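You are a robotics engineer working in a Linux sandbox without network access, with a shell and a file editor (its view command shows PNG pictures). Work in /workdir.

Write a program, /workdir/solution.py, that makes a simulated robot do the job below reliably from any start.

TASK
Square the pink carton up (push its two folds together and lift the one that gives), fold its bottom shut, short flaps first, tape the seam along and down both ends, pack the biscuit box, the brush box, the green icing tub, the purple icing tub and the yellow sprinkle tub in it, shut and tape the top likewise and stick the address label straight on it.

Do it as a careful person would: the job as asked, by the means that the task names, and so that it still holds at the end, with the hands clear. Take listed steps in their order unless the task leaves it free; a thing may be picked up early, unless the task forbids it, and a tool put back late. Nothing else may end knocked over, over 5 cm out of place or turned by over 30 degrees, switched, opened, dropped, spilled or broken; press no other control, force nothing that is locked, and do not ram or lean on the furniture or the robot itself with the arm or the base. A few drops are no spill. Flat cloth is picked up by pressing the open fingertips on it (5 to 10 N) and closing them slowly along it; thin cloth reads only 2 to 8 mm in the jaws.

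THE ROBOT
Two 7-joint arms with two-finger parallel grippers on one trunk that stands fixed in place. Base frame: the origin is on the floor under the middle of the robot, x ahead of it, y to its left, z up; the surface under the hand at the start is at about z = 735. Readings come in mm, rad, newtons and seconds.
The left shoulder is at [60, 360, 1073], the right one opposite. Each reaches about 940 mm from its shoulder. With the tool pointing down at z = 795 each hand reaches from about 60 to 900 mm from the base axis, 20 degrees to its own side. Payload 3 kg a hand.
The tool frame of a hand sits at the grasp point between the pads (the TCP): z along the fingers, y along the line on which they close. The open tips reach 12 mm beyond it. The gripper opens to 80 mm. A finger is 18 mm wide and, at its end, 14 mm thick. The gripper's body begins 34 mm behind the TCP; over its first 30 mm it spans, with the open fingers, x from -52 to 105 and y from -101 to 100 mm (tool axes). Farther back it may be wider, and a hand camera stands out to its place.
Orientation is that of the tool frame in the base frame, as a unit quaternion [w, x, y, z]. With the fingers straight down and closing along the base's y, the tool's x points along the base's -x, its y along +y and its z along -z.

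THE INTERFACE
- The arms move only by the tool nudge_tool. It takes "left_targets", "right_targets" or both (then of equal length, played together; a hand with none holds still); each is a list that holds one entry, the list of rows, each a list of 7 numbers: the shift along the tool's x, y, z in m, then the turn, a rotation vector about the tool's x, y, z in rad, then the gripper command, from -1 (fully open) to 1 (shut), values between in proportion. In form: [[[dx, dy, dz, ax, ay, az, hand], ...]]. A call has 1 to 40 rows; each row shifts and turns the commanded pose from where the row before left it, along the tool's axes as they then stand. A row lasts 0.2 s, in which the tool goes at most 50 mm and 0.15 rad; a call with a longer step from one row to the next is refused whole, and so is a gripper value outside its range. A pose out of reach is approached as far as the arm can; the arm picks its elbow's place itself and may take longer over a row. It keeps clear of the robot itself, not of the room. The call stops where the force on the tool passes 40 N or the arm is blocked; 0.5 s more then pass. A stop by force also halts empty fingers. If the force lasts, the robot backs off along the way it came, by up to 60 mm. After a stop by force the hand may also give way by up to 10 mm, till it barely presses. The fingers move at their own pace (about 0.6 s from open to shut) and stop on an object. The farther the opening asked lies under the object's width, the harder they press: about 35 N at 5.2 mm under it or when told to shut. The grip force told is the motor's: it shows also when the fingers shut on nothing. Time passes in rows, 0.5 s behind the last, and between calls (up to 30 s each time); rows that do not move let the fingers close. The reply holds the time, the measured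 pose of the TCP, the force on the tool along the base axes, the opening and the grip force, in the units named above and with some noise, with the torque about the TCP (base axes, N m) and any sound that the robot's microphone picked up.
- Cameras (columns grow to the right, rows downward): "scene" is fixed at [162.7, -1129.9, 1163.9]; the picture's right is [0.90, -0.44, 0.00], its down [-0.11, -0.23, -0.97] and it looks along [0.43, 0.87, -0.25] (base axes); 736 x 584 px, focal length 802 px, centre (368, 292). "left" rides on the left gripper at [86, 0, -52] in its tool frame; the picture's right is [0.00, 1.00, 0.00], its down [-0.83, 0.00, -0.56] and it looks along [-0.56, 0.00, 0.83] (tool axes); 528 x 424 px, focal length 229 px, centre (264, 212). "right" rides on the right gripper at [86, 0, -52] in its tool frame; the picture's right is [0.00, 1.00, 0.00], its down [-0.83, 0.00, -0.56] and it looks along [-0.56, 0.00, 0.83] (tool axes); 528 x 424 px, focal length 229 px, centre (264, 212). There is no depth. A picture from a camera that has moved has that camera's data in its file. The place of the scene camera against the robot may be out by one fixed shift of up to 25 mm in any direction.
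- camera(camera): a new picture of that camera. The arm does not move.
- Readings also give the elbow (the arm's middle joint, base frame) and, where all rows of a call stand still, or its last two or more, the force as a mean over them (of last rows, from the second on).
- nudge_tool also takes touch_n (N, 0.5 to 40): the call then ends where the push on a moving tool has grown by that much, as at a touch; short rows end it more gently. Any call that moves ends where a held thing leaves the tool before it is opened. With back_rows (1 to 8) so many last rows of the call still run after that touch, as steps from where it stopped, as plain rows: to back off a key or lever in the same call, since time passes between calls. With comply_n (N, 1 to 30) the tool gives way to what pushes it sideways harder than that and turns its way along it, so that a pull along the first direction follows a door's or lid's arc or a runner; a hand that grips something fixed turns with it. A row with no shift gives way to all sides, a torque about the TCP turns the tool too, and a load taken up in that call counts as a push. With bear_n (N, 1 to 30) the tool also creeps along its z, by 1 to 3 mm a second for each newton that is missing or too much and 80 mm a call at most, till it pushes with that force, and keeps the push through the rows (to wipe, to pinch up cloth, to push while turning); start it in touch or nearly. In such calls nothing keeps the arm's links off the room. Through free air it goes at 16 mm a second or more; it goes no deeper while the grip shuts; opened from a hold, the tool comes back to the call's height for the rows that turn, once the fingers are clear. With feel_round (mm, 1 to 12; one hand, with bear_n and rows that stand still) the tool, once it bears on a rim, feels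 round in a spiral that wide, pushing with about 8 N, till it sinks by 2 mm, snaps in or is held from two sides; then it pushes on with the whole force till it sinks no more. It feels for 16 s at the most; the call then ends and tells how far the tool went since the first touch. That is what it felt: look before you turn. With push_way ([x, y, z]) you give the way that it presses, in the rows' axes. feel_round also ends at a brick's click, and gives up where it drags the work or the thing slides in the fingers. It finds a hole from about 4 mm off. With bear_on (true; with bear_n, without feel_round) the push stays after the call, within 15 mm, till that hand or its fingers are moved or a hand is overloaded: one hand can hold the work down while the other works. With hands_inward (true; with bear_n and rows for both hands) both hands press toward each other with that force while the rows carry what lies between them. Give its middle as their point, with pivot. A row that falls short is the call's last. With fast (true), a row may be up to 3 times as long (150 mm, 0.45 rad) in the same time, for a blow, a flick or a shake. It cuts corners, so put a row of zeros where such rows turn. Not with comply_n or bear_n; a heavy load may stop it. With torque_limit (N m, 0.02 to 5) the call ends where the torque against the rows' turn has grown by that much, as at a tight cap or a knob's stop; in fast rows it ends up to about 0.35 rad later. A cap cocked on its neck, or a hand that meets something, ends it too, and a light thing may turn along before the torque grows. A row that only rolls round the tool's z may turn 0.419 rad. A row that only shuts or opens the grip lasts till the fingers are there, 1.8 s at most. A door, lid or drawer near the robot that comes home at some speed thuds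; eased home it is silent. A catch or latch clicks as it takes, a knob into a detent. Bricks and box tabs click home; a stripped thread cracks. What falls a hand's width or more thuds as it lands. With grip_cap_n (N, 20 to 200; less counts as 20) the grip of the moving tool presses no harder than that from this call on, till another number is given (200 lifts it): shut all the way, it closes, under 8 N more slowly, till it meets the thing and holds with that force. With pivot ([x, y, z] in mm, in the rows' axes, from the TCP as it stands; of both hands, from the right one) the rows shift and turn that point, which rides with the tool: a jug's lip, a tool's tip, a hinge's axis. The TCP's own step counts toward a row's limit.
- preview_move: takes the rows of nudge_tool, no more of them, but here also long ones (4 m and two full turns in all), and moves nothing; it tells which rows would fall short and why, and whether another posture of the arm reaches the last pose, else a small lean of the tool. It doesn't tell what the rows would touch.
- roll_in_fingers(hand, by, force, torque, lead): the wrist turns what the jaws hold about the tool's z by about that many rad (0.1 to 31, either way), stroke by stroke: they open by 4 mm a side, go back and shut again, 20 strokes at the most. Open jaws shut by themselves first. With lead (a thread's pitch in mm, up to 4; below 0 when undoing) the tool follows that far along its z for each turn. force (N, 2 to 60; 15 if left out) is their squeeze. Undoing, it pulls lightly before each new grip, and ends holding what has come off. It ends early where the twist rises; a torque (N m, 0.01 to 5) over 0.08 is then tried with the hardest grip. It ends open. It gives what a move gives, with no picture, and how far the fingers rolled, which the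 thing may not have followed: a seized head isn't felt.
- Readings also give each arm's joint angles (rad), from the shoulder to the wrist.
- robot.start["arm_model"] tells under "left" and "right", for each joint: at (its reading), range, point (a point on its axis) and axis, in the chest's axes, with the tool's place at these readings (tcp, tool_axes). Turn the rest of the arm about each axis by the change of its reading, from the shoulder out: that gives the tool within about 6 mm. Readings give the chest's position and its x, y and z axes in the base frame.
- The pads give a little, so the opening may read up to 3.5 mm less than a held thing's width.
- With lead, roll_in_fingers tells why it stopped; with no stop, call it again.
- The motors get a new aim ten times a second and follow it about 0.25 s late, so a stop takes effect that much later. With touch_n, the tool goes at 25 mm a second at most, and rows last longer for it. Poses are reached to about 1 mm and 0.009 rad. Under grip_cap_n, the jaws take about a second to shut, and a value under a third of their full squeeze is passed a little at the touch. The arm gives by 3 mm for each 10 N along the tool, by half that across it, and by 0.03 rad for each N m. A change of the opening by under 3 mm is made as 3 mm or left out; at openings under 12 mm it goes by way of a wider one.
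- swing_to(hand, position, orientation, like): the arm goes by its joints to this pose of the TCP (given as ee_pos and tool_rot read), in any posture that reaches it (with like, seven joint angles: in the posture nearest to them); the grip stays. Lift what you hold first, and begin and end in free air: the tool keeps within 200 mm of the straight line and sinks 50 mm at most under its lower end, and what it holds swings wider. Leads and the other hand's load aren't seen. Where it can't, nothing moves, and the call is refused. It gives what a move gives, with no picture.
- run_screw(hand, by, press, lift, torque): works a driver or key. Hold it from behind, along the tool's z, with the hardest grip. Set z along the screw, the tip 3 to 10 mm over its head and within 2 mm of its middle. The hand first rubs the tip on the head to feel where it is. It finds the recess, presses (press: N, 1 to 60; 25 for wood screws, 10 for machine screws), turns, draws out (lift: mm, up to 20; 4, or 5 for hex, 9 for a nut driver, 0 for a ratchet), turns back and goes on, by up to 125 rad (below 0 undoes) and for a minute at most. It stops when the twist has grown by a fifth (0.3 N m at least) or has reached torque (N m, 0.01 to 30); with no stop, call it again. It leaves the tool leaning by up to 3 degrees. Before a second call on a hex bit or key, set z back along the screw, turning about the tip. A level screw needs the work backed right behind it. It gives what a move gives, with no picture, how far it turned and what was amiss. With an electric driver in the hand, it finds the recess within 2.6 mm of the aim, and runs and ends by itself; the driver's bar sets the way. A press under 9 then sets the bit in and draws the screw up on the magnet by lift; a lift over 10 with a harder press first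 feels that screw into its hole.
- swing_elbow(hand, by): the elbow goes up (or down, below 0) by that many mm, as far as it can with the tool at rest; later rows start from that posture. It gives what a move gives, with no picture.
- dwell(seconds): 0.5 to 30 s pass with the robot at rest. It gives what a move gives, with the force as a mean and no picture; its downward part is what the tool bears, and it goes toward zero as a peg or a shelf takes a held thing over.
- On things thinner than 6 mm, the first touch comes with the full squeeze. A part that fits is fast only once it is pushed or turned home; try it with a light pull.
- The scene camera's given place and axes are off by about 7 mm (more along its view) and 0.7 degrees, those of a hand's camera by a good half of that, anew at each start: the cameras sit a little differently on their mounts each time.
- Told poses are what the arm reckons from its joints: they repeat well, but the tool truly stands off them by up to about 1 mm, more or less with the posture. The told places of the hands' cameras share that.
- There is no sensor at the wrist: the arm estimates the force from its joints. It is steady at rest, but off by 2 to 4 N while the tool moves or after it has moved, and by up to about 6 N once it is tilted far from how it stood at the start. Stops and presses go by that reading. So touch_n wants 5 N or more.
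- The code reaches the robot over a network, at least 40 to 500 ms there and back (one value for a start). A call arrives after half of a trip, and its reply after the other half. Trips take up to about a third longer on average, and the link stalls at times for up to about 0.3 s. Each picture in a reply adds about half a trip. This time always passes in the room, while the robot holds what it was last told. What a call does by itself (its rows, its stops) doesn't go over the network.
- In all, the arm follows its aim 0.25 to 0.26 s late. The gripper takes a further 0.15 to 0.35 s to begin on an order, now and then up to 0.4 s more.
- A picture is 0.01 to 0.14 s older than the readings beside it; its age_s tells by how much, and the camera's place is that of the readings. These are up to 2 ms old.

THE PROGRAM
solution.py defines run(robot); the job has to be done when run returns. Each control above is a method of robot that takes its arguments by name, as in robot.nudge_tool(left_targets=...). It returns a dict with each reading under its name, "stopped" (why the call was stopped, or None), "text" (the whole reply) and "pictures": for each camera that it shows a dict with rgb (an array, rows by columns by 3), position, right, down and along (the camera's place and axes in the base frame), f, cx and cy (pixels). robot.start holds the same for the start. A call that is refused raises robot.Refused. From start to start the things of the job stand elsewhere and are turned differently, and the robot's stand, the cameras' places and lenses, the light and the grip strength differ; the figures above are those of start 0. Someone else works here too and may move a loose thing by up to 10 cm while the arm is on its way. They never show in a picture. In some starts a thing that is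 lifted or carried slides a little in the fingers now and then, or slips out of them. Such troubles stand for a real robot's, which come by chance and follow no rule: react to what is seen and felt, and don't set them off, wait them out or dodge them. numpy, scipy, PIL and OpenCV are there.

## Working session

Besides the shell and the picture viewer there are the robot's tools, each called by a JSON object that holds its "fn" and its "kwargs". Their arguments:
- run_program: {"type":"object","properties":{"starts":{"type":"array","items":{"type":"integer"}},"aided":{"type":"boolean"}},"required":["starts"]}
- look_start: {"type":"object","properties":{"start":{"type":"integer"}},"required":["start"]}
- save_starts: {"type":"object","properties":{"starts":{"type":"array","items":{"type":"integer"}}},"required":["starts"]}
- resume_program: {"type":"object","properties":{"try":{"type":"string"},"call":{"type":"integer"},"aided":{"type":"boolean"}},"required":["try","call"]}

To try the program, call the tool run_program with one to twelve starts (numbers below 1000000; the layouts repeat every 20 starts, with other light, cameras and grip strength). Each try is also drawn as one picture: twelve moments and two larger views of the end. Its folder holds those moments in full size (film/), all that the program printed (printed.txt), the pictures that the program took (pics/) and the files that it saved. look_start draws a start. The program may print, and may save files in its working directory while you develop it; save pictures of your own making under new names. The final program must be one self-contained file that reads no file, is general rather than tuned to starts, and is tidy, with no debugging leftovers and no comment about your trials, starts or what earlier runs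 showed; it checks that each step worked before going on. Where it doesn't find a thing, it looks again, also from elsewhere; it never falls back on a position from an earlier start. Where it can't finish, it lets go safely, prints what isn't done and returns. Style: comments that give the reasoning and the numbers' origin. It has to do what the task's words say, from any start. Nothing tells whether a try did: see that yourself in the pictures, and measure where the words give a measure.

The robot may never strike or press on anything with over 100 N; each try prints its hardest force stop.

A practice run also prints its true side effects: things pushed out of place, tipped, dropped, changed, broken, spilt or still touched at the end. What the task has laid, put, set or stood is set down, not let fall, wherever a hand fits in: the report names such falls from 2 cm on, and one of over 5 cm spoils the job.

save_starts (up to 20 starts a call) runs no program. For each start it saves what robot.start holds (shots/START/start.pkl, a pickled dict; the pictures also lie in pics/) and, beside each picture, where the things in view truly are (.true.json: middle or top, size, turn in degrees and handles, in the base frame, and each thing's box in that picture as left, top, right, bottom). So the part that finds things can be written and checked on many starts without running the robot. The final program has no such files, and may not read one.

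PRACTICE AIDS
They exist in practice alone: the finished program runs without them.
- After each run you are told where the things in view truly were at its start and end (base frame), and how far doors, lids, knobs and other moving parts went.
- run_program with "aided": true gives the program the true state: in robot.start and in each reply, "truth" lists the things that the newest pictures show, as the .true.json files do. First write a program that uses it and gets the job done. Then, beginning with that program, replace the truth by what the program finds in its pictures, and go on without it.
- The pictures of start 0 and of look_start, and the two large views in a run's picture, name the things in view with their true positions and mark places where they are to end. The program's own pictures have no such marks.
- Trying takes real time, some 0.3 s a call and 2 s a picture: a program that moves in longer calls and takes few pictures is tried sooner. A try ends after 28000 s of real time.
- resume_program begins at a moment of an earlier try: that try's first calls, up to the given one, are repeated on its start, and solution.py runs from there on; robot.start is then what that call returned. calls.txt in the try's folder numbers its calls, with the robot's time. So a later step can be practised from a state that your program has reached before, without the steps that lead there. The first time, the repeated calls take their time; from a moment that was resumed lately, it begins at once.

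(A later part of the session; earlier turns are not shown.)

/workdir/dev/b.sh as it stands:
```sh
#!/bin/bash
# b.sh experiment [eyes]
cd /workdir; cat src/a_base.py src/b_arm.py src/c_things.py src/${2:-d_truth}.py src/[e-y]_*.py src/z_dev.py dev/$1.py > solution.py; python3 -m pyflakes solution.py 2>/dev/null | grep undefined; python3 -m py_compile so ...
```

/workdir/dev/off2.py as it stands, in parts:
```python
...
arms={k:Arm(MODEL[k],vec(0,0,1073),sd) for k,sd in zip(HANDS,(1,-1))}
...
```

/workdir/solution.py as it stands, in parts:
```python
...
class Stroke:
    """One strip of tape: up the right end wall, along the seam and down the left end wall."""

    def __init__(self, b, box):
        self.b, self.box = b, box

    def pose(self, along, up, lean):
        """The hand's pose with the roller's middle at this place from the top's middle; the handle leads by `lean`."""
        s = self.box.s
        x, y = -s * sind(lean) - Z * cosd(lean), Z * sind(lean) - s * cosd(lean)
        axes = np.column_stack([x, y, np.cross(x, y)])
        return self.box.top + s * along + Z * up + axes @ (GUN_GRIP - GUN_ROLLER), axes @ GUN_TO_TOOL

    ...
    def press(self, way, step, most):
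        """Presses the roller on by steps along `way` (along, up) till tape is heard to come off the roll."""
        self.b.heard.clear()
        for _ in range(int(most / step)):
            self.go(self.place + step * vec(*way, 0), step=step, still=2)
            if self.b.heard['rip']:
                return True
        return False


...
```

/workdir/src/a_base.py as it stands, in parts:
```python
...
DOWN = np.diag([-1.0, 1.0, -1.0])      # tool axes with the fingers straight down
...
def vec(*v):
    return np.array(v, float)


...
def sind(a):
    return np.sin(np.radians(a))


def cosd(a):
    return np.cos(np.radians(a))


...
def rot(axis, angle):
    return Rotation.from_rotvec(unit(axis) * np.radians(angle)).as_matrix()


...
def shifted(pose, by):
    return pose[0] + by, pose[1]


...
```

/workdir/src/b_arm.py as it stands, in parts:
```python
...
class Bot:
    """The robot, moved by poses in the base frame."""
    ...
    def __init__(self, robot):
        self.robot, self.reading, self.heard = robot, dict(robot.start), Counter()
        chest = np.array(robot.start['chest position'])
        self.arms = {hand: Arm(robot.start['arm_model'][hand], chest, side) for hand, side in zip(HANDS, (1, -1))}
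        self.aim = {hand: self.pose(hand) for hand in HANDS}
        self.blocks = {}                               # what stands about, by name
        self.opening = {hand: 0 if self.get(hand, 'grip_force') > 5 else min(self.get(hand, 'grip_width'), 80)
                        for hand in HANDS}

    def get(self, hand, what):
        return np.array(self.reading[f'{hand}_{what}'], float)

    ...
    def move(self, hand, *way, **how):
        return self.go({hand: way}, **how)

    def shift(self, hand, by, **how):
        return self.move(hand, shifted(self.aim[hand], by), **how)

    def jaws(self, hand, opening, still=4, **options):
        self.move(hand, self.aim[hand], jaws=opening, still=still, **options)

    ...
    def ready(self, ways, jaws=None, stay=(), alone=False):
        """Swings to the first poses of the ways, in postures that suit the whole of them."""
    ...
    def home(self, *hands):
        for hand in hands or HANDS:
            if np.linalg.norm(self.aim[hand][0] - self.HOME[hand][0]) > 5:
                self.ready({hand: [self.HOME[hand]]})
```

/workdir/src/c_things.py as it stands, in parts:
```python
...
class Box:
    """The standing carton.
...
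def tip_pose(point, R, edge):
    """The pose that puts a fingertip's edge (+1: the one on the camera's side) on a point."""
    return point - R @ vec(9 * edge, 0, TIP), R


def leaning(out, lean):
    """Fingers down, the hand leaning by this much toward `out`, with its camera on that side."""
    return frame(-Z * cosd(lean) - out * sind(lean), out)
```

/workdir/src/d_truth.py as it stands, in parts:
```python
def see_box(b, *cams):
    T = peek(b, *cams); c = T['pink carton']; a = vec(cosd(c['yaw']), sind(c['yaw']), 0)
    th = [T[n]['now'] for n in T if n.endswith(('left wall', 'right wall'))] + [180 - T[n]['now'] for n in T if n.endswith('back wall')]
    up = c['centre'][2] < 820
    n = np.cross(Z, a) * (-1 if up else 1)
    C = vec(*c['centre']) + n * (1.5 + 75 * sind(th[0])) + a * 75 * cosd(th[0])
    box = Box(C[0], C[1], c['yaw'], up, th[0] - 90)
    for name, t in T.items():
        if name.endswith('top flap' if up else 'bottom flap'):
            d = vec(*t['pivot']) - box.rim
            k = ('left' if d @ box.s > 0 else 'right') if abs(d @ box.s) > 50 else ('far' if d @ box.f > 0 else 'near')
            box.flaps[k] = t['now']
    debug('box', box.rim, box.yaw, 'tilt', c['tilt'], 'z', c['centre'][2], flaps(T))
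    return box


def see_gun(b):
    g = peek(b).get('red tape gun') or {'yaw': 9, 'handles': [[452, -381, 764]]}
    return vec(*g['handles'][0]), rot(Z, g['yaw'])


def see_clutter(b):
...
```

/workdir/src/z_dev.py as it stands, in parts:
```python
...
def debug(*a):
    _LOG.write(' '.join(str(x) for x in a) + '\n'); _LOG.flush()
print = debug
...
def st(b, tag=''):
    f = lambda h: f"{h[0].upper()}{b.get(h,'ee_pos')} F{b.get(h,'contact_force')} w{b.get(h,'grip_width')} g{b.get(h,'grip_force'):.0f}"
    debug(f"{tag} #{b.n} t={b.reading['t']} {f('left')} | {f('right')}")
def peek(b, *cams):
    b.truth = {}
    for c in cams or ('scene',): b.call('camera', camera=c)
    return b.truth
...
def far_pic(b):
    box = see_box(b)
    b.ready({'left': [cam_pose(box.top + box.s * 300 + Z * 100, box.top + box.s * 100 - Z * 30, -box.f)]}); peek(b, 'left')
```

```bash
cd /workdir; for r in 029 030 031 032; do echo "=== $r"; cut -c1-210 runs/${r}_start4/log.txt | grep -v "^ready" | head -70; done
```

```text
=== 029
box [453.9  -3.9 911.5] -104.0 90 bbf=87.1 bw=91.1 fbf=87.2 lbf=89.6 ltf=0.0 lw=88.9 rbf=104.4
 t=193.0 L[467.9  58.4 928.2] F[-0.1  0.7 11.2] w79.0 g0 | R[ 409.1 -176.  1062.7] F[ 1.7  0.6 -3.4] w21.8 g24
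   roller [ 416.5 -146.8  869. ] gun in tool [-49.   17.3  22. ] [ 36.7   0.3 -16.7] tq [0.2, 0.21, 0.2]
    bbf=87.1 bw=91.1 fbf=87.2 lbf=89.6 ltf=0.0 lw=88.9 rbf=104.4 [([380.0, 16.0, 861.0], -104.0, 90)] []
-124 t=197.3 L[467.9  58.4 928.2] F[-0.1  0.9 11.2] w79.0 g0 | R[ 417.1 -154.  1063. ] F[-0.6 -0.5 -4.6] w21.8 g24
   roller [ 424.3 -124.7  869.3] gun in tool [-49.3  17.3  22.1] [ 36.4   0.2 -16.6] tq [0.12, -0.04, 0.33]
    bbf=87.1 bw=91.1 fbf=87.2 lbf=89.6 ltf=0.0 lw=88.9 rbf=104.4 [([380.0, 16.0, 861.0], -104.0, 90)] []
-120 t=199.2 L[467.9  58.4 928.2] F[ 0.   1.1 11.1] w79.0 g0 | R[ 417.9 -150.  1062.7] F[-0.4 -1.6 -3. ] w22.1 g24
   roller [ 424.5 -123.2  868.6] gun in tool [-49.1  17.5  22.5] [ 36.7  -0.2 -16.8] tq [-0.26, 0.17, 0.18]
    bbf=87.1 bw=91.1 fbf=87.2 lbf=89.6 ltf=0.0 lw=88.9 rbf=104.4 [([380.0, 17.0, 861.0], -104.0, 90)] []
-117 t=201.1 L[467.9  58.5 928.2] F[-0.3  0.9 11.2] w79.2 g0 | R[ 418.4 -147.9 1063.2] F[-0.9 -2.4 -3.6] w22.1 g24
   roller [ 424.8 -122.2  869. ] gun in tool [-48.9  17.4  21.8] [ 36.3  -1.  -16.3] tq [-0.49, 0.15, 0.12]
    bbf=87.1 bw=91.1 fbf=87.2 lbf=89.6 ltf=0.0 lw=88.9 rbf=104.4 [([380.0, 17.0, 861.0], -104.0, 90)] []
   >> heard: rip
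-114 t=203.0 L[467.9  58.5 928.2] F[-0.1  1.1 11.3] w79.2 g0 | R[ 419.3 -145.3 1062.9] F[-0.2 -1.6 -3.2] w22.1 g24
   roller [ 425.2 -120.2  868.6] gun in tool [-48.5  17.8  22.1] [ 36.7  -0.3 -16.3] tq [-0.72, 0.23, 0.02]
    bbf=87.1 bw=91.1 fbf=87.2 lbf=89.6 ltf=0.0 lw=88.9 rbf=104.4 [([380.0, 17.0, 861.0], -104.0, 90)] []
-30 t=205.5 L[467.9  58.5 928.2] F[-0.2  1.2 11.1] w79.2 g0 | R[ 419.1 -145.2 1077.6] F[ 1.  -5.7 -3.4] w22.1 g24
   roller [ 424.7 -119.5  883.3] gun in tool [-48.1  18.   22.3] [ 36.   -1.3 -16.1] tq [-0.41, 0.47, 0.28]
    bbf=87.1 bw=91.1 fbf=87.2 lbf=89.6 ltf=0.0 lw=88.9 rbf=104.4 [([380.0, 17.0, 861.0], -104.0, 90)] []
   >> heard: rip
-15 t=208.0 L[467.9  58.6 928.2] F[-0.1  1.2 11.3] w79.2 g0 | R[ 419.2 -144.2 1093.2] F[-0.8 -4.7 -4.3] w22.1 g24
   roller [ 425.1 -119.1  898.9] gun in tool [-48.8  17.8  22.3] [ 36.4  -1.2 -16.3] tq [-0.52, 0.26, 0.3]
    bbf=87.1 bw=91.1 fbf=87.2 lbf=89.6 ltf=0.0 lw=88.9 rbf=104.4 [([380.0, 17.0, 861.0], -104.0, 90)] []
0 t=210.5 L[467.9  58.6 928.2] F[ 0.   1.1 11.3] w79.2 g0 | R[ 419.3 -144.5 1108.7] F[-0.5 -5.3 -3.4] w22.1 g24
   roller [ 425.9 -118.4  914.5] gun in tool [-48.2  18.9  22.1] [ 35.9  -0.7 -16. ] tq [-0.3, 0.29, 0.42]
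    bbf=87.1 bw=91.1 fbf=87.2 lbf=89.6 ltf=0.0 lw=88.9 rbf=104.4 [([380.0, 17.0, 861.0], -104.0, 90)] []
30 t=212.7 L[467.9  58.5 928.2] F[ 0.   1.1 11.1] w79.2 g0 | R[ 419.  -143.9 1113.8] F[-1.1 -1.2 -2.7] w22.1 g24
   roller [ 425.5 -115.6  919.9] gun in tool [-49.   18.   22.4] [ 35.6  -0.4 -16.5] tq [-0.08, 0.16, 0.3]
    bbf=87.1 bw=91.1 fbf=87.2 lbf=89.6 ltf=0.0 lw=88.9 rbf=104.4 [([380.0, 17.0, 861.0], -104.0, 90)] []
60 t=214.8 L[467.9  58.6 928.2] F[ 0.   1.3 11.1] w79.2 g0 | R[ 420.4 -141.8 1116.6] F[-1.5 -4.1 -2.6] w22.1 g24
   roller [ 426.7 -115.2  922.5] gun in tool [-49.2  17.7  22. ] [ 36.   -0.1 -16. ] tq [-0.28, 0.31, 0.45]
    bbf=87.1 bw=91.1 fbf=87.3 lbf=89.6 ltf=0.0 lw=88.9 rbf=104.4 [([380.0, 17.0, 861.0], -104.0, 90)] []
   >> heard: rip
90 t=216.7 L[467.9  58.6 928.1] F[ 0.2  1.5 10.9] w79.2 g0 | R[ 420.8 -138.1 1118.7] F[ 0.3 -5.4 -2.2] w22.1 g24
   roller [ 427.1 -113.3  924.4] gun in tool [-49.5  18.   21.9] [ 35.7  -0.9 -16.5] tq [-0.57, 0.4, 0.36]
    bbf=87.3 bw=91.1 fbf=87.3 lbf=89.6 ltf=0.0 lw=88.9 rbf=104.4 [([380.0, 17.0, 861.0], -104.0, 90)] []
-90 t=219.2 L[467.9  58.7 928.1] F[-0.1  1.6 10.9] w79.2 g0 | R[ 424.5 -124.1 1117.9] F[-0.3 -5.5 -2.5] w23.5 g24
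   roller [430.8 -99.9 923.5] gun in tool [-48.8  21.9  21.9] [ 34.9  -4.1 -15.6] tq [-0.76, 0.24, 0.29]
    bbf=87.4 bw=91.0 fbf=87.3 lbf=89.6 ltf=0.0 lw=89.0 rbf=104.4 [([380.0, 17.0, 861.0], -104.0, 90)] []
   >> right hand out of reach, approached as far as the arm can: row 1 (row 1: the arm would meet the other arm; short by 4.0 mm and 0.0 rad)
-60 t=220.3 L[467.9  58.7 928.1] F[-0.3  1.7 11.1] w79.2 g0 | R[ 424.5 -124.1 1117.9] F[-0.3 -5.5 -2.5] w23.5 g24
   roller [430.8 -99.9 923.5] gun in tool [-48.8  21.9  21.9] [ 34.9  -4.1 -15.6] tq [-0.74, 0.25, 0.3]
    bbf=87.4 bw=91.0 fbf=87.3 lbf=89.6 ltf=0.0 lw=89.0 rbf=104.4 [([380.0, 17.0, 861.0], -104.0, 90)] []
   >> right hand out of reach, approached as far as the arm can: row 1 (row 1: the arm would meet the other arm; short by 4.0 mm and 0.0 rad)
-30 t=221.4 L[467.9  58.7 928.1] F[-0.3  1.7 11.1] w79.2 g0 | R[ 424.5 -124.1 1117.9] F[-0.2 -5.4 -2.6] w23.5 g24
   roller [ 431.1 -100.   923.5] gun in tool [-48.9  21.9  21.8] [ 34.9  -4.1 -15.5] tq [-0.74, 0.25, 0.29]
    bbf=87.4 bw=91.0 fbf=87.3 lbf=89.6 ltf=0.0 lw=89.0 rbf=104.4 [([380.0, 17.0, 861.0], -104.0, 90)] []
=== 030
box [453.9  -3.9 911.5] -104.0 90 bbf=87.1 bw=91.1 fbf=87.2 lbf=89.6 ltf=0.0 lw=88.9 rbf=104.4 rw=88.9
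 t=199.2 L[475.8  82.6 928.1] F[-1.5 -0.3 20.9] w56.0 g0 | R[ 408.9 -176.  1062.8] F[ 1.5  0.6 -3.4] w21.8 g24
box [456.   -3.4 911.5] -103.0 90 bbf=90.3 bw=91.7 fbf=90.3 ftf=0.8 lbf=90.0 ltf=0.0 lw=88.3 rbf=103.9
   >> heard: rip
touch roller [ 425.6 -119.2  867.9] F [-0.3 -5.1 -2.4] tq [-0.61, 0.42, 0.19] w 22.1 h [ 36.1  -0.8 -16.7] ([382.0, 17.0, 861.0], -103.0, 90) [90.3, 90.3]
up roller [ 425.9 -119.7  908.4] F [ 0.4 -2.3 -4. ] tq [-0.15, 0.2, 0.22] w 22.1 h [ 36.   -0.6 -16.5] ([382.0, 17.0, 861.0], -103.0, 90) [90.3, 90.3]
corner roller [ 428.  -108.9  929. ] F [-0.8 -0.1 -4.1] tq [0.15, 0.06, 0.34] w 22.1 h [ 35.9  -0.  -16.1] ([382.0, 17.0, 861.0], -103.0, 90) [90.3, 90.3]
-90 roller [431.7 -90.4 927.5] F [-0.1 -2.  -0.3] tq [0.33, 0.13, 0.51] w 22.1 h [ 36.5   0.2 -16. ] ([382.0, 17.0, 861.0], -103.0, 90) [90.3, 90.3]
   >> heard: snap, rip
-70 roller [437.3 -70.8 927.1] F [ 0.3 -3.9  8.3] tq [0.37, 0.22, 0.58] w 21.8 h [ 35.7  -0.4 -16.7] ([382.0, 17.0, 861.0], -103.0, 90) [90.3, 90.4]
   >> heard: rip
-40 roller [444.  -41.1 927. ] F [-0.1 -2.8  9.1] tq [0.3, 0.25, 0.49] w 21.8 h [ 36.1   0.1 -16.1] ([382.0, 17.0, 861.0], -103.0, 90) [90.3, 90.4]
   >> heard: rip
-10 roller [451.3 -11.6 926.9] F [ 0.7 -4.2  7.3] tq [0.41, 0.13, 0.51] w 21.8 h [ 36.1   0.  -16.4] ([382.0, 17.0, 861.0], -103.0, 90) [90.3, 90.4]
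   >> heard: rip
10 roller [455.7   7.  926.8] F [ 2.  -3.8  9. ] tq [0.49, 0.26, 0.36] w 21.8 h [ 36.3  -0.5 -16. ] ([382.0, 17.0, 861.0], -103.0, 90) [90.4, 90.4]
let go roller [455.5   7.4 926.8] F [ 2.1 -3.8  9. ] tq [0.5, 0.26, 0.37] w 21.8 h [ 36.2  -0.4 -16.3] ([382.0, 17.0, 861.0], -103.0, 90) [90.3, 90.4]
away roller [456.1   8.4 927. ] F [ 0.2 -0.6  8.2] tq [0.33, 0.23, 0.13] w 21.8 h [ 36.2  -0.  -16.1] ([382.0, 17.0, 861.0], -103.0, 90) [90.3, 90.4]
   >> heard: rip
30 roller [460.1  25.1 927.5] F [ 0.8 -3.8  9.2] tq [0.05, 0.07, 0.53] w 22.1 h [ 35.9  -0.4 -16.2] ([382.0, 17.0, 861.0], -103.0, 90) [90.3, 90.4]
   >> heard: rip
55 roller [466.6  46.9 926.7] F [ 0.3 -1.1  6.2] tq [-0.17, 0.38, 0.32] w 22.1 h [ 36.7  -0.7 -16.6] ([382.0, 17.0, 861.0], -103.0, 90) [90.3, 90.4]
   >> heard: rip, rip
80 roller [472.   71.1 925.7] F [ 0.6 -0.5  1.9] tq [-0.29, 0.25, 0.38] w 22.4 h [ 36.7  -0.8 -15.9] ([382.0, 17.0, 861.0], -103.0, 90) [90.3, 90.3]
   >> heard: rip
100 roller [477.1  91.1 925.3] F [-0.1 -1.2  2.6] tq [0.0, 0.43, 0.39] w 22.4 h [ 37.1  -1.5 -17. ] ([382.0, 17.0, 861.0], -103.0, 90) [90.3, 90.3]
30 roller [480.1 103.8 925.1] F [-0.1 -1.   2. ] tq [-0.33, 0.4, 0.34] w 22.4 h [ 36.5  -1.8 -16.2] ([383.0, 18.0, 863.0], -103.0, 90) [90.3, 90.3]
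60 roller [482.2 106.8 923.3] F [ 1.  -1.5  4.6] tq [-0.59, 0.54, 0.4] w 22.7 h [ 36.4  -1.5 -15.8] ([383.0, 19.0, 864.0], -103.0, 90) [90.3, 90.3]
90 roller [483.2 107.7 918.5] F [-0.4 -2.1  4.9] tq [-0.57, 0.35, 0.72] w 23.2 h [ 37.2  -3.8 -16. ] ([382.0, 17.0, 861.0], -103.0, 90) [90.2, 90.3]
-15 roller [483.3 107.  905.3] F [-0.5 -1.3  7. ] tq [-0.76, 0.34, 0.64] w 25.2 h [ 37.5  -7.2 -16.1] ([382.0, 17.0, 861.0], -103.0, 90) [90.3, 90.3]
   >> heard: rip
-30 roller [483.1 106.1 890. ] F [ 1.9 -0.6  6.8] tq [-0.87, 0.44, 0.5] w 27.4 h [ 37.6 -10.9 -14.7] ([382.0, 17.0, 861.0], -103.0, 90) [90.3, 90.3]
-45 roller [483.2 105.6 876.1] F [ 1.7 -0.7  6.2] tq [-1.0, 0.52, 0.4] w 29.7 h [ 37.2 -14.5 -12.9] ([382.0, 17.0, 861.0], -103.0, 90) [90.3, 90.3]
40 roller [482.6 104.7 874.9] F [ 0.2 -1.3  5.6] tq [-1.04, 0.41, 0.44] w 31.4 h [ 37.5 -16.6 -11.5] ([382.0, 17.0, 861.0], -103.0, 90) [90.3, 90.4]
30 roller [481.8 104.5 874.2] F [0.1 0.6 8.9] tq [-1.29, 0.61, 0.35] w 33.3 h [ 37.3 -19.8 -10.6] ([382.0, 17.0, 861.0], -103.0, 90) [90.3, 90.4]
20 roller [481.6 103.6 874.5] F [ 2.2 -0.3 11.6] tq [-1.38, 0.69, 0.43] w 36.1 h [ 37.7 -23.1  -9.5] ([381.0, 17.0, 861.0], -103.0, 90) [90.2, 90.4]
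=== 031
box [453.9  -3.9 911.5] -104.0 90 bbf=87.1 bw=91.1 fbf=87.2 lbf=89.6 ltf=0.0 lw=88.9 rbf=104.4 rw=88.9
 t=199.1 L[476.2  82.6 928.1] F[-1.2 -0.2 21.3] w56.0 g0 | R[ 408.9 -176.  1062.8] F[ 2.   0.2 -3.3] w21.8 g24
box [456.   -3.2 911.5] -103.0 90 bbf=90.3 bw=91.6 fbf=90.3 ftf=0.7 lbf=90.0 ltf=0.0 lw=88.4 rbf=103.9
   >> heard: rip
touch roller [ 430.2 -118.9  868.3] F [-0.1 -5.4 -1.8] tq [-0.67, 0.36, 0.25] w 22.4 h [ 35.8  -0.6 -16.2] ([382.0, 16.0, 861.0], -103.0, 90) [90.3, 90.3]
up roller [ 429.9 -118.2  912.4] F [-0.3 -2.2 -4.1] tq [-0.48, 0.26, 0.01] w 22.4 h [ 35.8  -0.8 -16.4] ([382.0, 17.0, 861.0], -103.0, 90) [90.3, 90.3]
   >> heard: rip
corner roller [ 432.4 -109.9  925.2] F [ 1.2 -4.1 -0.4] tq [-0.33, 0.33, 0.32] w 22.1 h [ 36.   -1.2 -16.5] ([382.0, 16.0, 861.0], -103.0, 90) [90.3, 90.3]
   >> heard: rip, rip, rip, rip
mid roller [458.5   9.2 927.1] F [-0.5 -4.   4.1] tq [0.19, 0.17, 0.56] w 21.8 h [ 36.1  -0.3 -16.2] ([382.0, 17.0, 861.0], -103.0, 90) [90.7, 90.5]
   >> heard: rip, rip, rip
end roller [476.5  85.1 927.3] F [ 0.3 -1.9  7.2] tq [-0.1, 0.13, 0.37] w 22.1 h [ 36.2  -0.4 -16. ] ([382.0, 17.0, 861.0], -103.0, 90) [90.6, 90.5]
   >> heard: rip
lean roller [478.5  90.2 924.6] F [ 0.1 -1.8  2. ] tq [-0.12, 0.24, 0.46] w 22.4 h [ 36.7  -1.8 -16.4] ([382.0, 17.0, 861.0], -103.0, 90) [90.5, 90.5]
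 t=251.1 L[511.  -36.7 929.5] F[-0.7 -2.   3.2] w0.0 g17 | R[ 507.4  218.2 1070.3] F[0.  0.  2.2] w22.4 g24
held roller [477.7  89.8 925.2] F [0.  0.  2.2] tq [-0.21, 0.29, 0.22] w 22.4 h [ 37.8  -1.3 -15.8] ([382.0, 17.0, 861.0], -103.0, 90) [90.5, 90.4]
25 roller [482.8 110.1 920.1] F [ 1.1  1.5 -0.4] tq [0.38, 0.22, 0.28] w 22.1 h [ 36.7  -0.5 -15.9] ([382.0, 16.0, 861.0], -103.0, 90) [90.5, 90.4]
50 roller [483.8 111.5 917.9] F [ 1.2  0.5 -1.8] tq [0.66, 0.25, 0.29] w 22.1 h [ 37.2  -0.2 -16.1] ([382.0, 16.0, 861.0], -103.0, 90) [90.4, 90.4]
70 roller [484.1 111.8 917.6] F [ 0.2  1.4 -3.4] tq [0.41, 0.1, 0.2] w 22.1 h [ 36.9   0.2 -15.2] ([382.0, 16.0, 861.0], -103.0, 90) [90.4, 90.4]
90 roller [484.  112.1 916. ] F [ 2.2  2.8 -2.6] tq [0.6, 0.16, 0.08] w 22.1 h [ 37.   -0.2 -15.4] ([382.0, 16.0, 861.0], -103.0, 90) [90.4, 90.4]
-25 roller [482.9 112.2 890.2] F [ 1.5 -0.5 -4. ] tq [0.61, -0.04, 0.47] w 22.1 h [ 36.8  -0.3 -15.6] ([382.0, 16.0, 861.0], -103.0, 90) [90.4, 90.3]
-55 roller [483.  112.4 860.1] F [ 0.2  1.  -2.6] tq [0.69, 0.14, 0.4] w 22.1 h [ 36.4   0.  -15.8] ([382.0, 16.0, 861.0], -103.0, 90) [90.3, 90.3]
44 roller [483.7 111.2 860.8] F [ 1.   0.2 -3.9] tq [0.71, -0.03, 0.1] w 22.1 h [ 36.3  -0.1 -15.3] ([381.0, 15.0, 861.0], -102.0, 90) [90.3, 90.3]
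   >> heard: snap
38 roller [483.3 110.9 860.7] F [ 2.   0.6 -4.2] tq [0.67, -0.18, 0.25] w 22.1 h [ 36.5   0.3 -15.2] ([380.0, 13.0, 861.0], -102.0, 90) [90.3, 90.3]
32 roller [481.1 115.6 863.2] F [ 2.7 17.4  1.2] tq [0.51, 0.11, 0.24] w 22.1 h [ 37.    0.  -15.8] ([379.0, 9.0, 861.0], -102.0, 90) [90.3, 90.3]
26 roller [479.3 124.6 867.8] F [ 1.7 32.4  8.2] tq [0.78, 0.05, 0.39] w 22.1 h [ 36.7   0.9 -16.4] ([377.0, 4.0, 861.0], -102.0, 90) [90.3, 90.3]
off roller [489.2 136.  860.2] F [ 0.9 -1.3 -3.2] tq [0.36, 0.09, 0.18] w 22.1 h [ 36.5   0.5 -15.6] ([381.0, 13.0, 861.0], -102.0, 90) [90.3, 90.3]
off roller [496.  166.3 919.7] F [-0.2 -1.7 -5.4] tq [0.27, -0.18, 0.3] w 22.1 h [ 37.3  -0.1 -15.8] ([381.0, 13.0, 861.0], -102.0, 90) [90.2, 90.3]
   >> right hand out of reach, approached as far as the arm can: row 1 (row 1: the arm would meet the other arm; short by 16.0 mm and 0.0 rad)
   >> heard: rip
=== 032
box [453.9  -3.9 911.5] -104.0 90 bbf=87.1 bw=91.1 fbf=87.2 lbf=89.6 ltf=0.0 lw=88.9 rbf=104.4 rw=88.9
 t=199.1 L[476.2  82.6 928.1] F[-1.2 -0.2 21.3] w56.0 g0 | R[ 408.9 -176.  1062.8] F[ 2.   0.2 -3.3] w21.8 g24
box [456.   -3.2 911.5] -103.0 90 bbf=90.3 bw=91.6 fbf=90.3 ftf=0.7 lbf=90.0 ltf=0.0 lw=88.4 rbf=103.9
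   >> heard: rip
touch roller [ 430.4 -118.4  868.2] F [-0.4 -4.6 -2.4] tq [-0.7, 0.36, 0.2] w 22.4 h [ 36.   -0.7 -16.1] ([382.0, 17.0, 861.0], -103.0, 90) [90.3, 90.3]
up roller [ 430.9 -118.2  911.7] F [-0.1 -3.  -4.2] tq [-0.48, 0.3, 0.09] w 22.4 h [ 36.5  -1.  -16.8] ([382.0, 17.0, 861.0], -103.0, 90) [90.3, 90.3]
   >> heard: rip
corner roller [ 432.8 -109.4  925.8] F [ 1.4 -4.5 -0.1] tq [-0.31, 0.29, 0.33] w 22.1 h [ 35.8  -1.3 -15.9] ([382.0, 16.0, 861.0], -103.0, 90) [90.4, 90.3]
   >> heard: rip, rip, rip, rip
mid roller [458.9   8.2 927.3] F [ 0.6 -3.8  4.5] tq [0.24, 0.15, 0.54] w 22.1 h [ 36.   -0.5 -16. ] ([382.0, 17.0, 861.0], -103.0, 90) [90.6, 90.5]
   >> heard: rip, rip, rip
end roller [477.3  85.6 927.3] F [-1.  -1.4  7.3] tq [-0.04, 0.14, 0.38] w 22.1 h [ 36.   -0.  -16.1] ([382.0, 17.0, 861.0], -103.0, 90) [90.4, 90.4]
   >> heard: rip
lean roller [478.9  90.2 925.2] F [ 0.3 -1.5  3.3] tq [-0.15, 0.38, 0.37] w 22.4 h [ 37.1  -1.7 -16.3] ([382.0, 17.0, 861.0], -103.0, 90) [90.4, 90.4]
```

```bash
cd /workdir; sed -n 85,115p runs/050_start4/calls.txt | cut -c1-150; python3 dev/mont.py v/m.png 2 3 runs/050_start4/pics/138_scene.png@200,60,440,300 runs/050_start4/pics/099_scene.png@350,100,700,260; cat dev/mont.py
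```

```text
85 199.9 s nudge_tool
86 200.0 s camera
87 202.8 s nudge_tool
88 205.3 s nudge_tool
89 206.5 s nudge_tool
90 207.8 s nudge_tool
91 209.0 s nudge_tool
92 210.3 s nudge_tool
93 211.6 s nudge_tool
94 212.8 s nudge_tool
95 214.1 s nudge_tool
96 216.0 s nudge_tool
97 217.8 s nudge_tool
98 219.7 s nudge_tool
99 221.6 s nudge_tool
100 229.0 s nudge_tool
101 230.3 s nudge_tool
102 231.6 s nudge_tool
103 232.8 s nudge_tool
104 234.1 s nudge_tool
105 235.4 s nudge_tool
106 236.6 s nudge_tool
107 237.9 s nudge_tool
108 239.2 s nudge_tool
109 241.8 s nudge_tool
110 244.3 s nudge_tool
111 247.6 s nudge_tool
112 247.7 s camera
113 250.1 s nudge_tool
114 252.1 s nudge_tool
115 255.8 s swing_to
import sys,cv2,numpy as np,glob,os
# usage: mont.py out cols scale files...
out,cols,sc=sys.argv[1],int(sys.argv[2]),float(sys.argv[3])
ims=[]
for f in sys.argv[4:]:
    crop=None
    if '@' in f:
        f,c=f.split('@'); crop=[int(x) for x in c.split(',')]
    im=cv2.imread(f)
    if crop: im=im[crop[1]:crop[3],crop[0]:crop[2]]
    im=cv2.resize(im,None,fx=sc,fy=sc,interpolation=cv2.INTER_CUBIC if sc>1 else cv2.INTER_AREA)
    cv2.putText(im,os.path.basename(f)[:-4],(3,14),0,0.5,(0,0,255),1); ims.append(im)
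H=max(i.shape[0] for i in ims);W=max(i.shape[1] for i in ims)
rows=(len(ims)+cols-1)//cols
c=np.zeros((rows*H,cols*W,3),np.uint8)
for k,i in enumerate(ims): c[k//cols*H:k//cols*H+i.shape[0],k%cols*W:k%cols*W+i.shape[1]]=i
cv2.imwrite(out,c)
```

View /workdir/v/m.png

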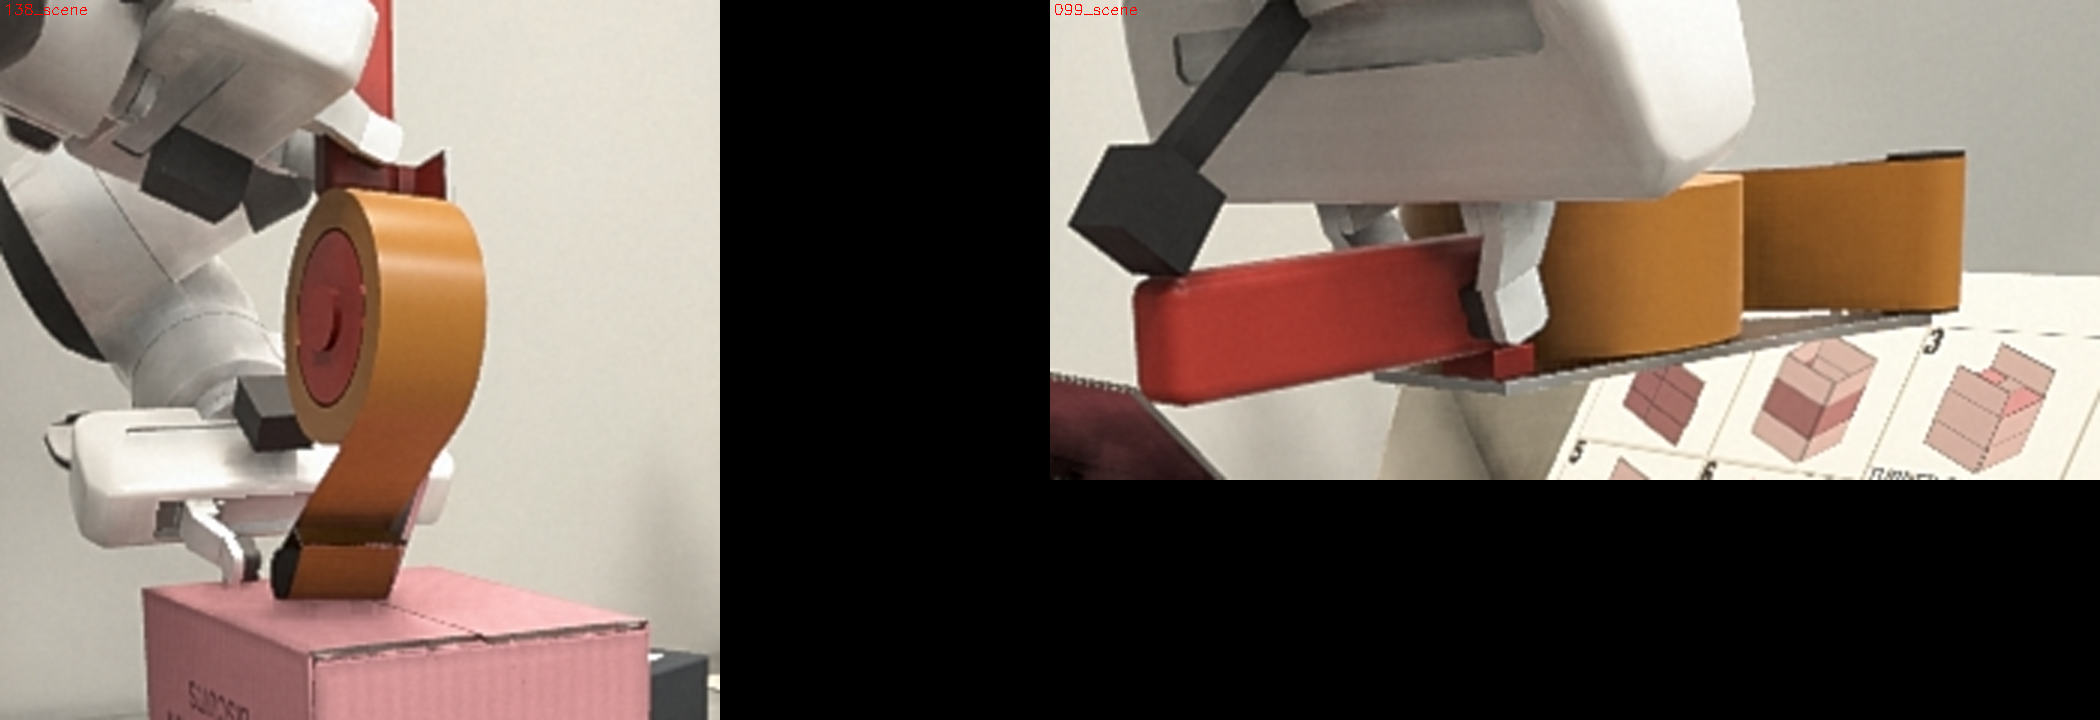

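```bash
cd /workdir; sed -n 62,78p runs/050_start4/calls.txt | cut -c1-150
cat > src/h_tape.py <<'EOF'

# ---------------------------------------------------------------- the tape gun
# Its axes: origin in the middle of the handle, x toward the roller, y toward the blade's side.

GUN_GRIP, GUN_ROLLER, ROLLER_RADIUS = vec(55, 0, 0), vec(235.7, -30.1, 0), 13
GUN_TO_TOOL = rot(Y, -17) @ DOWN
GUN_BALLS = np.array([[-45, 0, 0, 22], [-5, 0, 0, 22], [133, 27, 0, 58], [215, -15, 0, 40]], float)


def gun_way(origin, axes):
    pose = origin + axes @ GUN_GRIP, axes @ GUN_TO_TOOL
    return [shifted(pose, Z * rise) for rise in (250, 120, 30, 0, 250)]


def gun_in_hand(b):
    g = peek(b).get('red tape gun'); p, R = b.pose('right')
    if g: debug('   gun in hand', GUN_TO_TOOL @ R.T @ (vec(*g['centre']) - p), GUN_TO_TOOL @ R.T @ (vec(*g['handles'][0]) - p), g['yaw'], g['tilt'])


def take_gun(b):
    way = gun_way(*see_gun(b))
    b.ready({'right': way}, 50)
    b.move('right', *way[1:3])
    b.move('right', way[3], step=5, still=2); st(b, 'down'); gun_in_hand(b)
    b.jaws('right', 0); st(b, 'gripped'); gun_in_hand(b)
    b.arms['right'].load = np.c_[(GUN_BALLS[:, :3] - GUN_GRIP) @ GUN_TO_TOOL, GUN_BALLS[:, 3]]
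    b.shift('right', 20 * Z, step=4)
    b.move('right', way[4], step=20); gun_in_hand(b)
    return way


def put_gun(b, way):
    b.ready({'right': way}); gun_in_hand(b)
    b.move('right', *way[1:3], step=20)
    b.move('right', shifted(way[3], 3 * Z), step=3, still=2); st(b, 'down')
    b.jaws('right', 50)
    b.arms['right'].load = np.zeros((0, 4))
    b.move('right', way[1], step=10)
    b.move('right', way[0])


class Stroke:
    """One strip of tape: up the right end wall, along the seam and down the left end wall."""

    def __init__(self, b, box):
        self.b, self.box = b, box

    def pose(self, along, up, lean, pry=0):
        """The hand's pose with the roller's middle at this place from the top's middle; the handle leads by `lean`.

        With `pry` the hand is turned on by that much about its grip, so that the gun twists in the jaws.
        """
        s = self.box.s
        x, y = -s * sind(lean) - Z * cosd(lean), Z * sind(lean) - s * cosd(lean)
        axes = np.column_stack([x, y, np.cross(x, y)])
        return self.box.top + s * along + Z * up + axes @ (GUN_GRIP - GUN_ROLLER), axes @ rot(Z, -pry) @ GUN_TO_TOOL

    def go(self, *places, **how):
        self.place = np.array(places[-1], float)
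        r = self.b.move('right', *[self.pose(*p) for p in places], **how)
        b = self.b; p, R = b.pose('right'); ro = p + R @ GUN_TO_TOOL.T @ (GUN_ROLLER - GUN_GRIP) - self.box.top
        debug('  cmd', vec(*self.place), 'is', vec(ro @ self.box.s, ro[2], ro @ self.box.f), 'tq %.2f' % self.twist(), 'F', b.get('right', 'contact_force'), 'w', b.get('right', 'grip_width'), 'L', b.get('left', 'contact_force'), dict(b.heard))
        return r

    def twist(self):
        return self.b.get('right', 'torque') @ self.box.f

    def press(self, way, step, most):
        """Presses the roller on by steps along `way` (along, up) till tape is heard to come off the roll."""
        self.b.heard.clear()
        for _ in range(int(most / step)):
            self.go(self.place + step * vec(*way, 0), step=step, still=2)
            if self.b.heard['rip']:
                return True
        return False


def tape(b):
    box = see_box(b); k = Stroke(b, box); s, f = box.s, box.f
    NEAR, TOP, FAR = 4, 10, 82
    plan_r = [k.pose(*p) for p in ((-170, 130, 0), (-150, -50, NEAR), (-118, -50, NEAR, 6), (-118, -10, NEAR, 16), (-118, 20, NEAR), (-95, 20, TOP), (10, 13, TOP), (100, 13, TOP), (98, 15, FAR), (125, 0, FAR), (115, -50, FAR), (120, -66, 36), (150, -60, 45), (150, 45, 35))]
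    b.ready({'left': [(vec(580, 420, 1200), DOWN)]}, 80)
    b.ready({'right': plan_r}, alone=True)
    seam = box.top + 82 * s - 7 * Z
    hold = [tip_pose(seam + Z * z, leaning(s, lean), 1) for z, lean in ((180, 10), (90, 10), (60, 10), (2, 10), (0, 30), (0, 58))]
    b.ready({'left': hold + hold[-1:] * 6, 'right': plan_r[:1] * 6 + plan_r[1:7]}, stay=('right',))
    b.move('left', *hold[1:3]); b.move('left', hold[3], step=4, still=2); st(b)
    b.move('left', *hold[4:], turn=0.08); b.jaws('left', 56); st(b)
    k.box = box = see_box(b); gun_in_hand(b)
    k.go((-150, -50, NEAR), step=20)
    k.go((-126, -50, NEAR), step=5, still=3)
    for pry in (1, 2, 3, 4, 6): k.go((-121, -50, NEAR, pry), step=3, turn=0.03, still=2)
    for up, pry in ((-40, 8), (-30, 10), (-20, 12), (-10, 14)):
        k.go((-121, up, NEAR, pry), step=3, still=2)
    gun_in_hand(b)
    k.go((-123, -10, NEAR, 0), (-126, -8, NEAR), (-124, 20, NEAR), (-100, 20, TOP), step=4, turn=0.08, still=3); gun_in_hand(b)
    k.press((0, -1), 1.5, 12)
    level = k.place[1] - 1
    for al in (-70, -40, 10): k.go((al, level, TOP), step=5, still=3)
    see_box(b); peek(b, 'left')
    b.shift('left', 30 * Z + 20 * s, step=5)
    b.shift('left', 100 * Z + 150 * s + 100 * X, step=30)
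    b.ready({'left': [(vec(580, 420, 1200), DOWN)]})
    for al in (50, 100): k.go((al, level, TOP), step=5, still=3)
    k.go((100, 18, TOP), (98, 20, FAR), step=4, turn=0.07, still=3)
    k.box = box = see_box(b); s, f = box.s, box.f
    press = tip_pose(box.top + 62 * f - 10 * s - 10 * Z, leaning(f * cosd(20) + s * sind(20), 20), 1)
    hold = [shifted(press, 110 * Z + 40 * f), shifted(press, 25 * Z), press]
    b.ready({'left': hold + [press] * 4, 'right': plan_r[8:9] * 3 + plan_r[9:13]}, 80, stay=('right',))
    b.move('left', hold[1], step=15); b.move('left', press, step=3, still=2); st(b)
    k.box = box = see_box(b); gun_in_hand(b)
    k.go((118, 18, FAR), (128, 4, FAR), (128, -9, FAR), step=3, still=3)
    k.press((-1, 0), 1.5, 18)
    wall = k.place[0]
    for up in (-18, -28, -38, -48): k.go((k.place[0] - 0.5, up, FAR), step=3, still=3)
    b.heard.clear(); gun_in_hand(b)
    k.go((wall + 4, -48, FAR), (wall + 3, -66, 52), step=3, turn=0.05, still=3)
    for lean in (48, 45, 42, 39, 36, 33, 30):
        k.go((wall + 2, -66, lean), step=2, turn=0.04, still=3)
        if b.heard['snap']: break
    k.go((150, -60, 45), step=3, still=3); see_box(b)
    for pl in ((150, -30, 45), (150, 0, 40), (150, 45, 35)): k.go(pl, step=5, still=2)
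    b.move('left', hold[0], step=15); b.ready({'left': [(vec(580, 420, 1200), DOWN)]})
    k.go((150, 45, 35), (100, 80, 25), (-190, 130, 0), step=20)
EOF
cat > dev/e22.py <<'EOF'
def run(robot):
    b = Bot(robot); see_clutter(b)
    way = take_gun(b); tape(b); put_gun(b, way); b.home(); far_pic(b); b.home()
EOF
sed -i "s/up = c\['centre'\]\[2\] < 820/up = c['centre'][2] < 845/" src/d_truth.py
dev/b.sh e22; python3 - <<'EOF'
import numpy as np
exec(open('/workdir/dev/off2.py').read())
k=Stroke(None, Box(490,-40,90,False))
print(rot(Z,-10)@X, k.pose(-121,-50,0,10)[1]@GUN_TO_TOOL.T@X)
EOF
cat log.txt; cat dev/off2.py
```

```text
62 136.2 s swing_to
63 136.3 s camera
64 139.7 s nudge_tool
65 147.5 s nudge_tool
66 156.1 s dwell
67 160.0 s nudge_tool
68 164.1 s swing_to
69 166.1 s swing_to
70 166.2 s camera
71 167.6 s nudge_tool
72 169.7 s swing_to
73 171.9 s nudge_tool
74 173.7 s nudge_tool
75 175.8 s nudge_tool
76 177.5 s nudge_tool
77 180.5 s nudge_tool
78 180.7 s camera
[ 1.  -0.2  0. ] [ 0.   0.2 -1. ]
import sys,time
src=open('/workdir/solution.py').read().replace("_LOG = open('log.txt', 'w')","_LOG = sys.stdout")
exec(src)
arms={k:Arm(MODEL[k],vec(0,0,1073),sd) for k,sd in zip(HANDS,(1,-1))}
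NOW={'left': vec(0.27, -0.4, -0.07, 2.36, -0.03, 1.18, 0.22), 'right': vec(0.06, -0.4, 0.11, 2.36, 0.05, 1.18, 0.15)}cat: log.txt: No such file or directory
```

{"fn": "resume_program", "kwargs": {"try": "runs/050_start4", "call": 69, "aided": true}}

```text
start 4: the program crashed; ended at 337 s after 88 calls; force stops 0; side effects: parcel back bottom is still touched; parcel gun is still touched; picture: runs/051_start4/film.png
truly, at the start (base frame, mm): pink carton middle [505.0, 48.0, 737.0], turned -88.0 degrees; biscuit box middle [765.0, 119.0, 752.0], turned -30.0 degrees; pink carton inside top [460.0, 46.0, 813.0], turned -88.0 degrees; brush box middle [735.0, -85.0, 745.0], turned -105.0 degrees; green icing tub middle [747.0, -213.0, 753.0], turned -69.0 degrees; purple icing tub middle [537.0, 416.0, 753.0], turned -84.0 degrees; yellow sprinkle tub middle [409.0, 281.0, 753.0], turned -60.0 degrees; address label middle [744.0, 262.0, 810.0], turned -62.0 degrees; pink carton back top flap middle [600.0, -98.0, 746.0], turned to 0.0 degrees (shut 90.0, open 0.0); pink carton right top flap middle [597.0, -128.0, 739.0], turned to -0.0 degrees (shut 90.0, open 0.0); pink carton back wall middle [511.0, -102.0, 746.0], turned to 178.0 degrees (shut 90.0, open 0.0); pink carton right wall middle [513.0, -132.0, 739.0], turned to 2.0 degrees (shut 90.0, open 0.0); pink carton back bottom flap middle [423.0, -106.0, 746.0], turned to 0.0 degrees (shut 90.0, open 0.0); pink carton right bottom flap middle [428.0, -136.0, 739.0], turned to -0.0 degrees (shut 90.0, open 0.0); pink carton front top flap middle [594.0, 52.0, 737.0], turned to 0.0 degrees (shut 90.0, open 0.0); red tape gun middle [541.0, -348.0, 764.0], turned 9.0 degrees
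truly, at the end (base frame, mm): pink carton middle [409.0, -41.0, 861.0], turned -87.0 degrees; biscuit box middle [765.0, 119.0, 752.0], turned -30.0 degrees; pink carton inside top [486.0, -37.0, 906.0], turned -87.0 degrees; brush box middle [735.0, -85.0, 745.0], turned -105.0 degrees; green icing tub middle [747.0, -213.0, 753.0], turned -69.0 degrees; yellow sprinkle tub middle [409.0, 281.0, 753.0], turned -60.0 degrees; address label middle [744.0, 262.0, 810.0], turned -62.0 degrees; pink carton back bottom flap middle [525.0, -41.0, 912.0], turned to 90.4 degrees (shut 90.0, open 0.0); red tape gun middle [472.0, 153.0, 1096.0], turned -89.0 degrees; pink carton back wall middle [563.0, -39.0, 861.0], turned to 92.5 degrees (shut 90.0, open 0.0); pink carton right bottom flap middle [492.0, -108.0, 907.0], turned to 91.7 degrees (shut 90.0, open 0.0); pink carton front bottom flap middle [447.0, -39.0, 912.0], turned to 90.2 degrees (shut 90.0, open 0.0); pink carton left bottom flap middle [481.0, 29.0, 908.0], turned to 90.8 degrees (shut 90.0, open 0.0); pink carton right wall middle [492.0, -147.0, 861.0], turned to 87.5 degrees (shut 90.0, open 0.0); pink carton left wall middle [480.0, 67.0, 861.0], turned to 87.5 degrees (shut 90.0, open 0.0); pink carton back top flap middle [562.0, -39.0, 773.0], turned to 1.2 degrees (shut 90.0, open 0.0)
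truly, parts that move: pink carton back top flap turns from 90 (shut) to 0 (open) degrees: 0 at the start, 0 to 1.5 on the way, 1.2 at the end; pink carton right top flap turns from 90 (shut) to 0 (open) degrees: -0 at the start, -0 to -0 on the way, -0 at the end; pink carton back wall turns from 90 (shut) to 0 (open) degrees: 178 at the start, 89.5 to 178 on the way, 92.5 at the end; pink carton right wall turns from 90 (shut) to 0 (open) degrees: 2 at the start, 2 to 90.5 on the way, 87.5 at the end; pink carton back bottom flap turns from 90 (shut) to 0 (open) degrees: 0 at the start, -90.2 to 90.4 on the way, 90.4 at the end; pink carton right bottom flap turns from 90 (shut) to 0 (open) degrees: -0 at the start, -0 to 152.4 on the way, 91.7 at the end; pink carton front top flap turns from 90 (shut) to 0 (open) degrees: 0 at the start, -0.6 to 1 on the way, 0.8 at the end; pink carton left bottom flap turns from 90 (shut) to 0 (open) degrees: 0 at the start, 0 to 150.9 on the way, 90.8 at the end
Traceback (most recent call last):
  File "solution.py", line 720, in run
    way = take_gun(b); tape(b); put_gun(b, way); b.home(); far_pic(b); b.home()
                       ~~~~^^^
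  File "solution.py", line 673, in tape
    for pl in ((150, -30, 45), (150, 0, 40), (150, 45, 35)): k.go(pl, step=5, still=2)
                                                             ~~~~^^^^^^^^^^^^^^^^^^^^^
  File "solution.py", line 611, in go
    r = self.b.move('right', *[self.pose(*p) for p in places], **how)
  File "solution.py", line 282, in move
    return self.go({hand: way}, **how)
           ~~~~~~~^^^^^^^^^^^^^^^^^^^^
  File "solution.py", line 277, in go
    raise Trouble(reply['stopped'] or 'a pose was out of reach')
<run_path>.Trouble: a pose was out of reach
```

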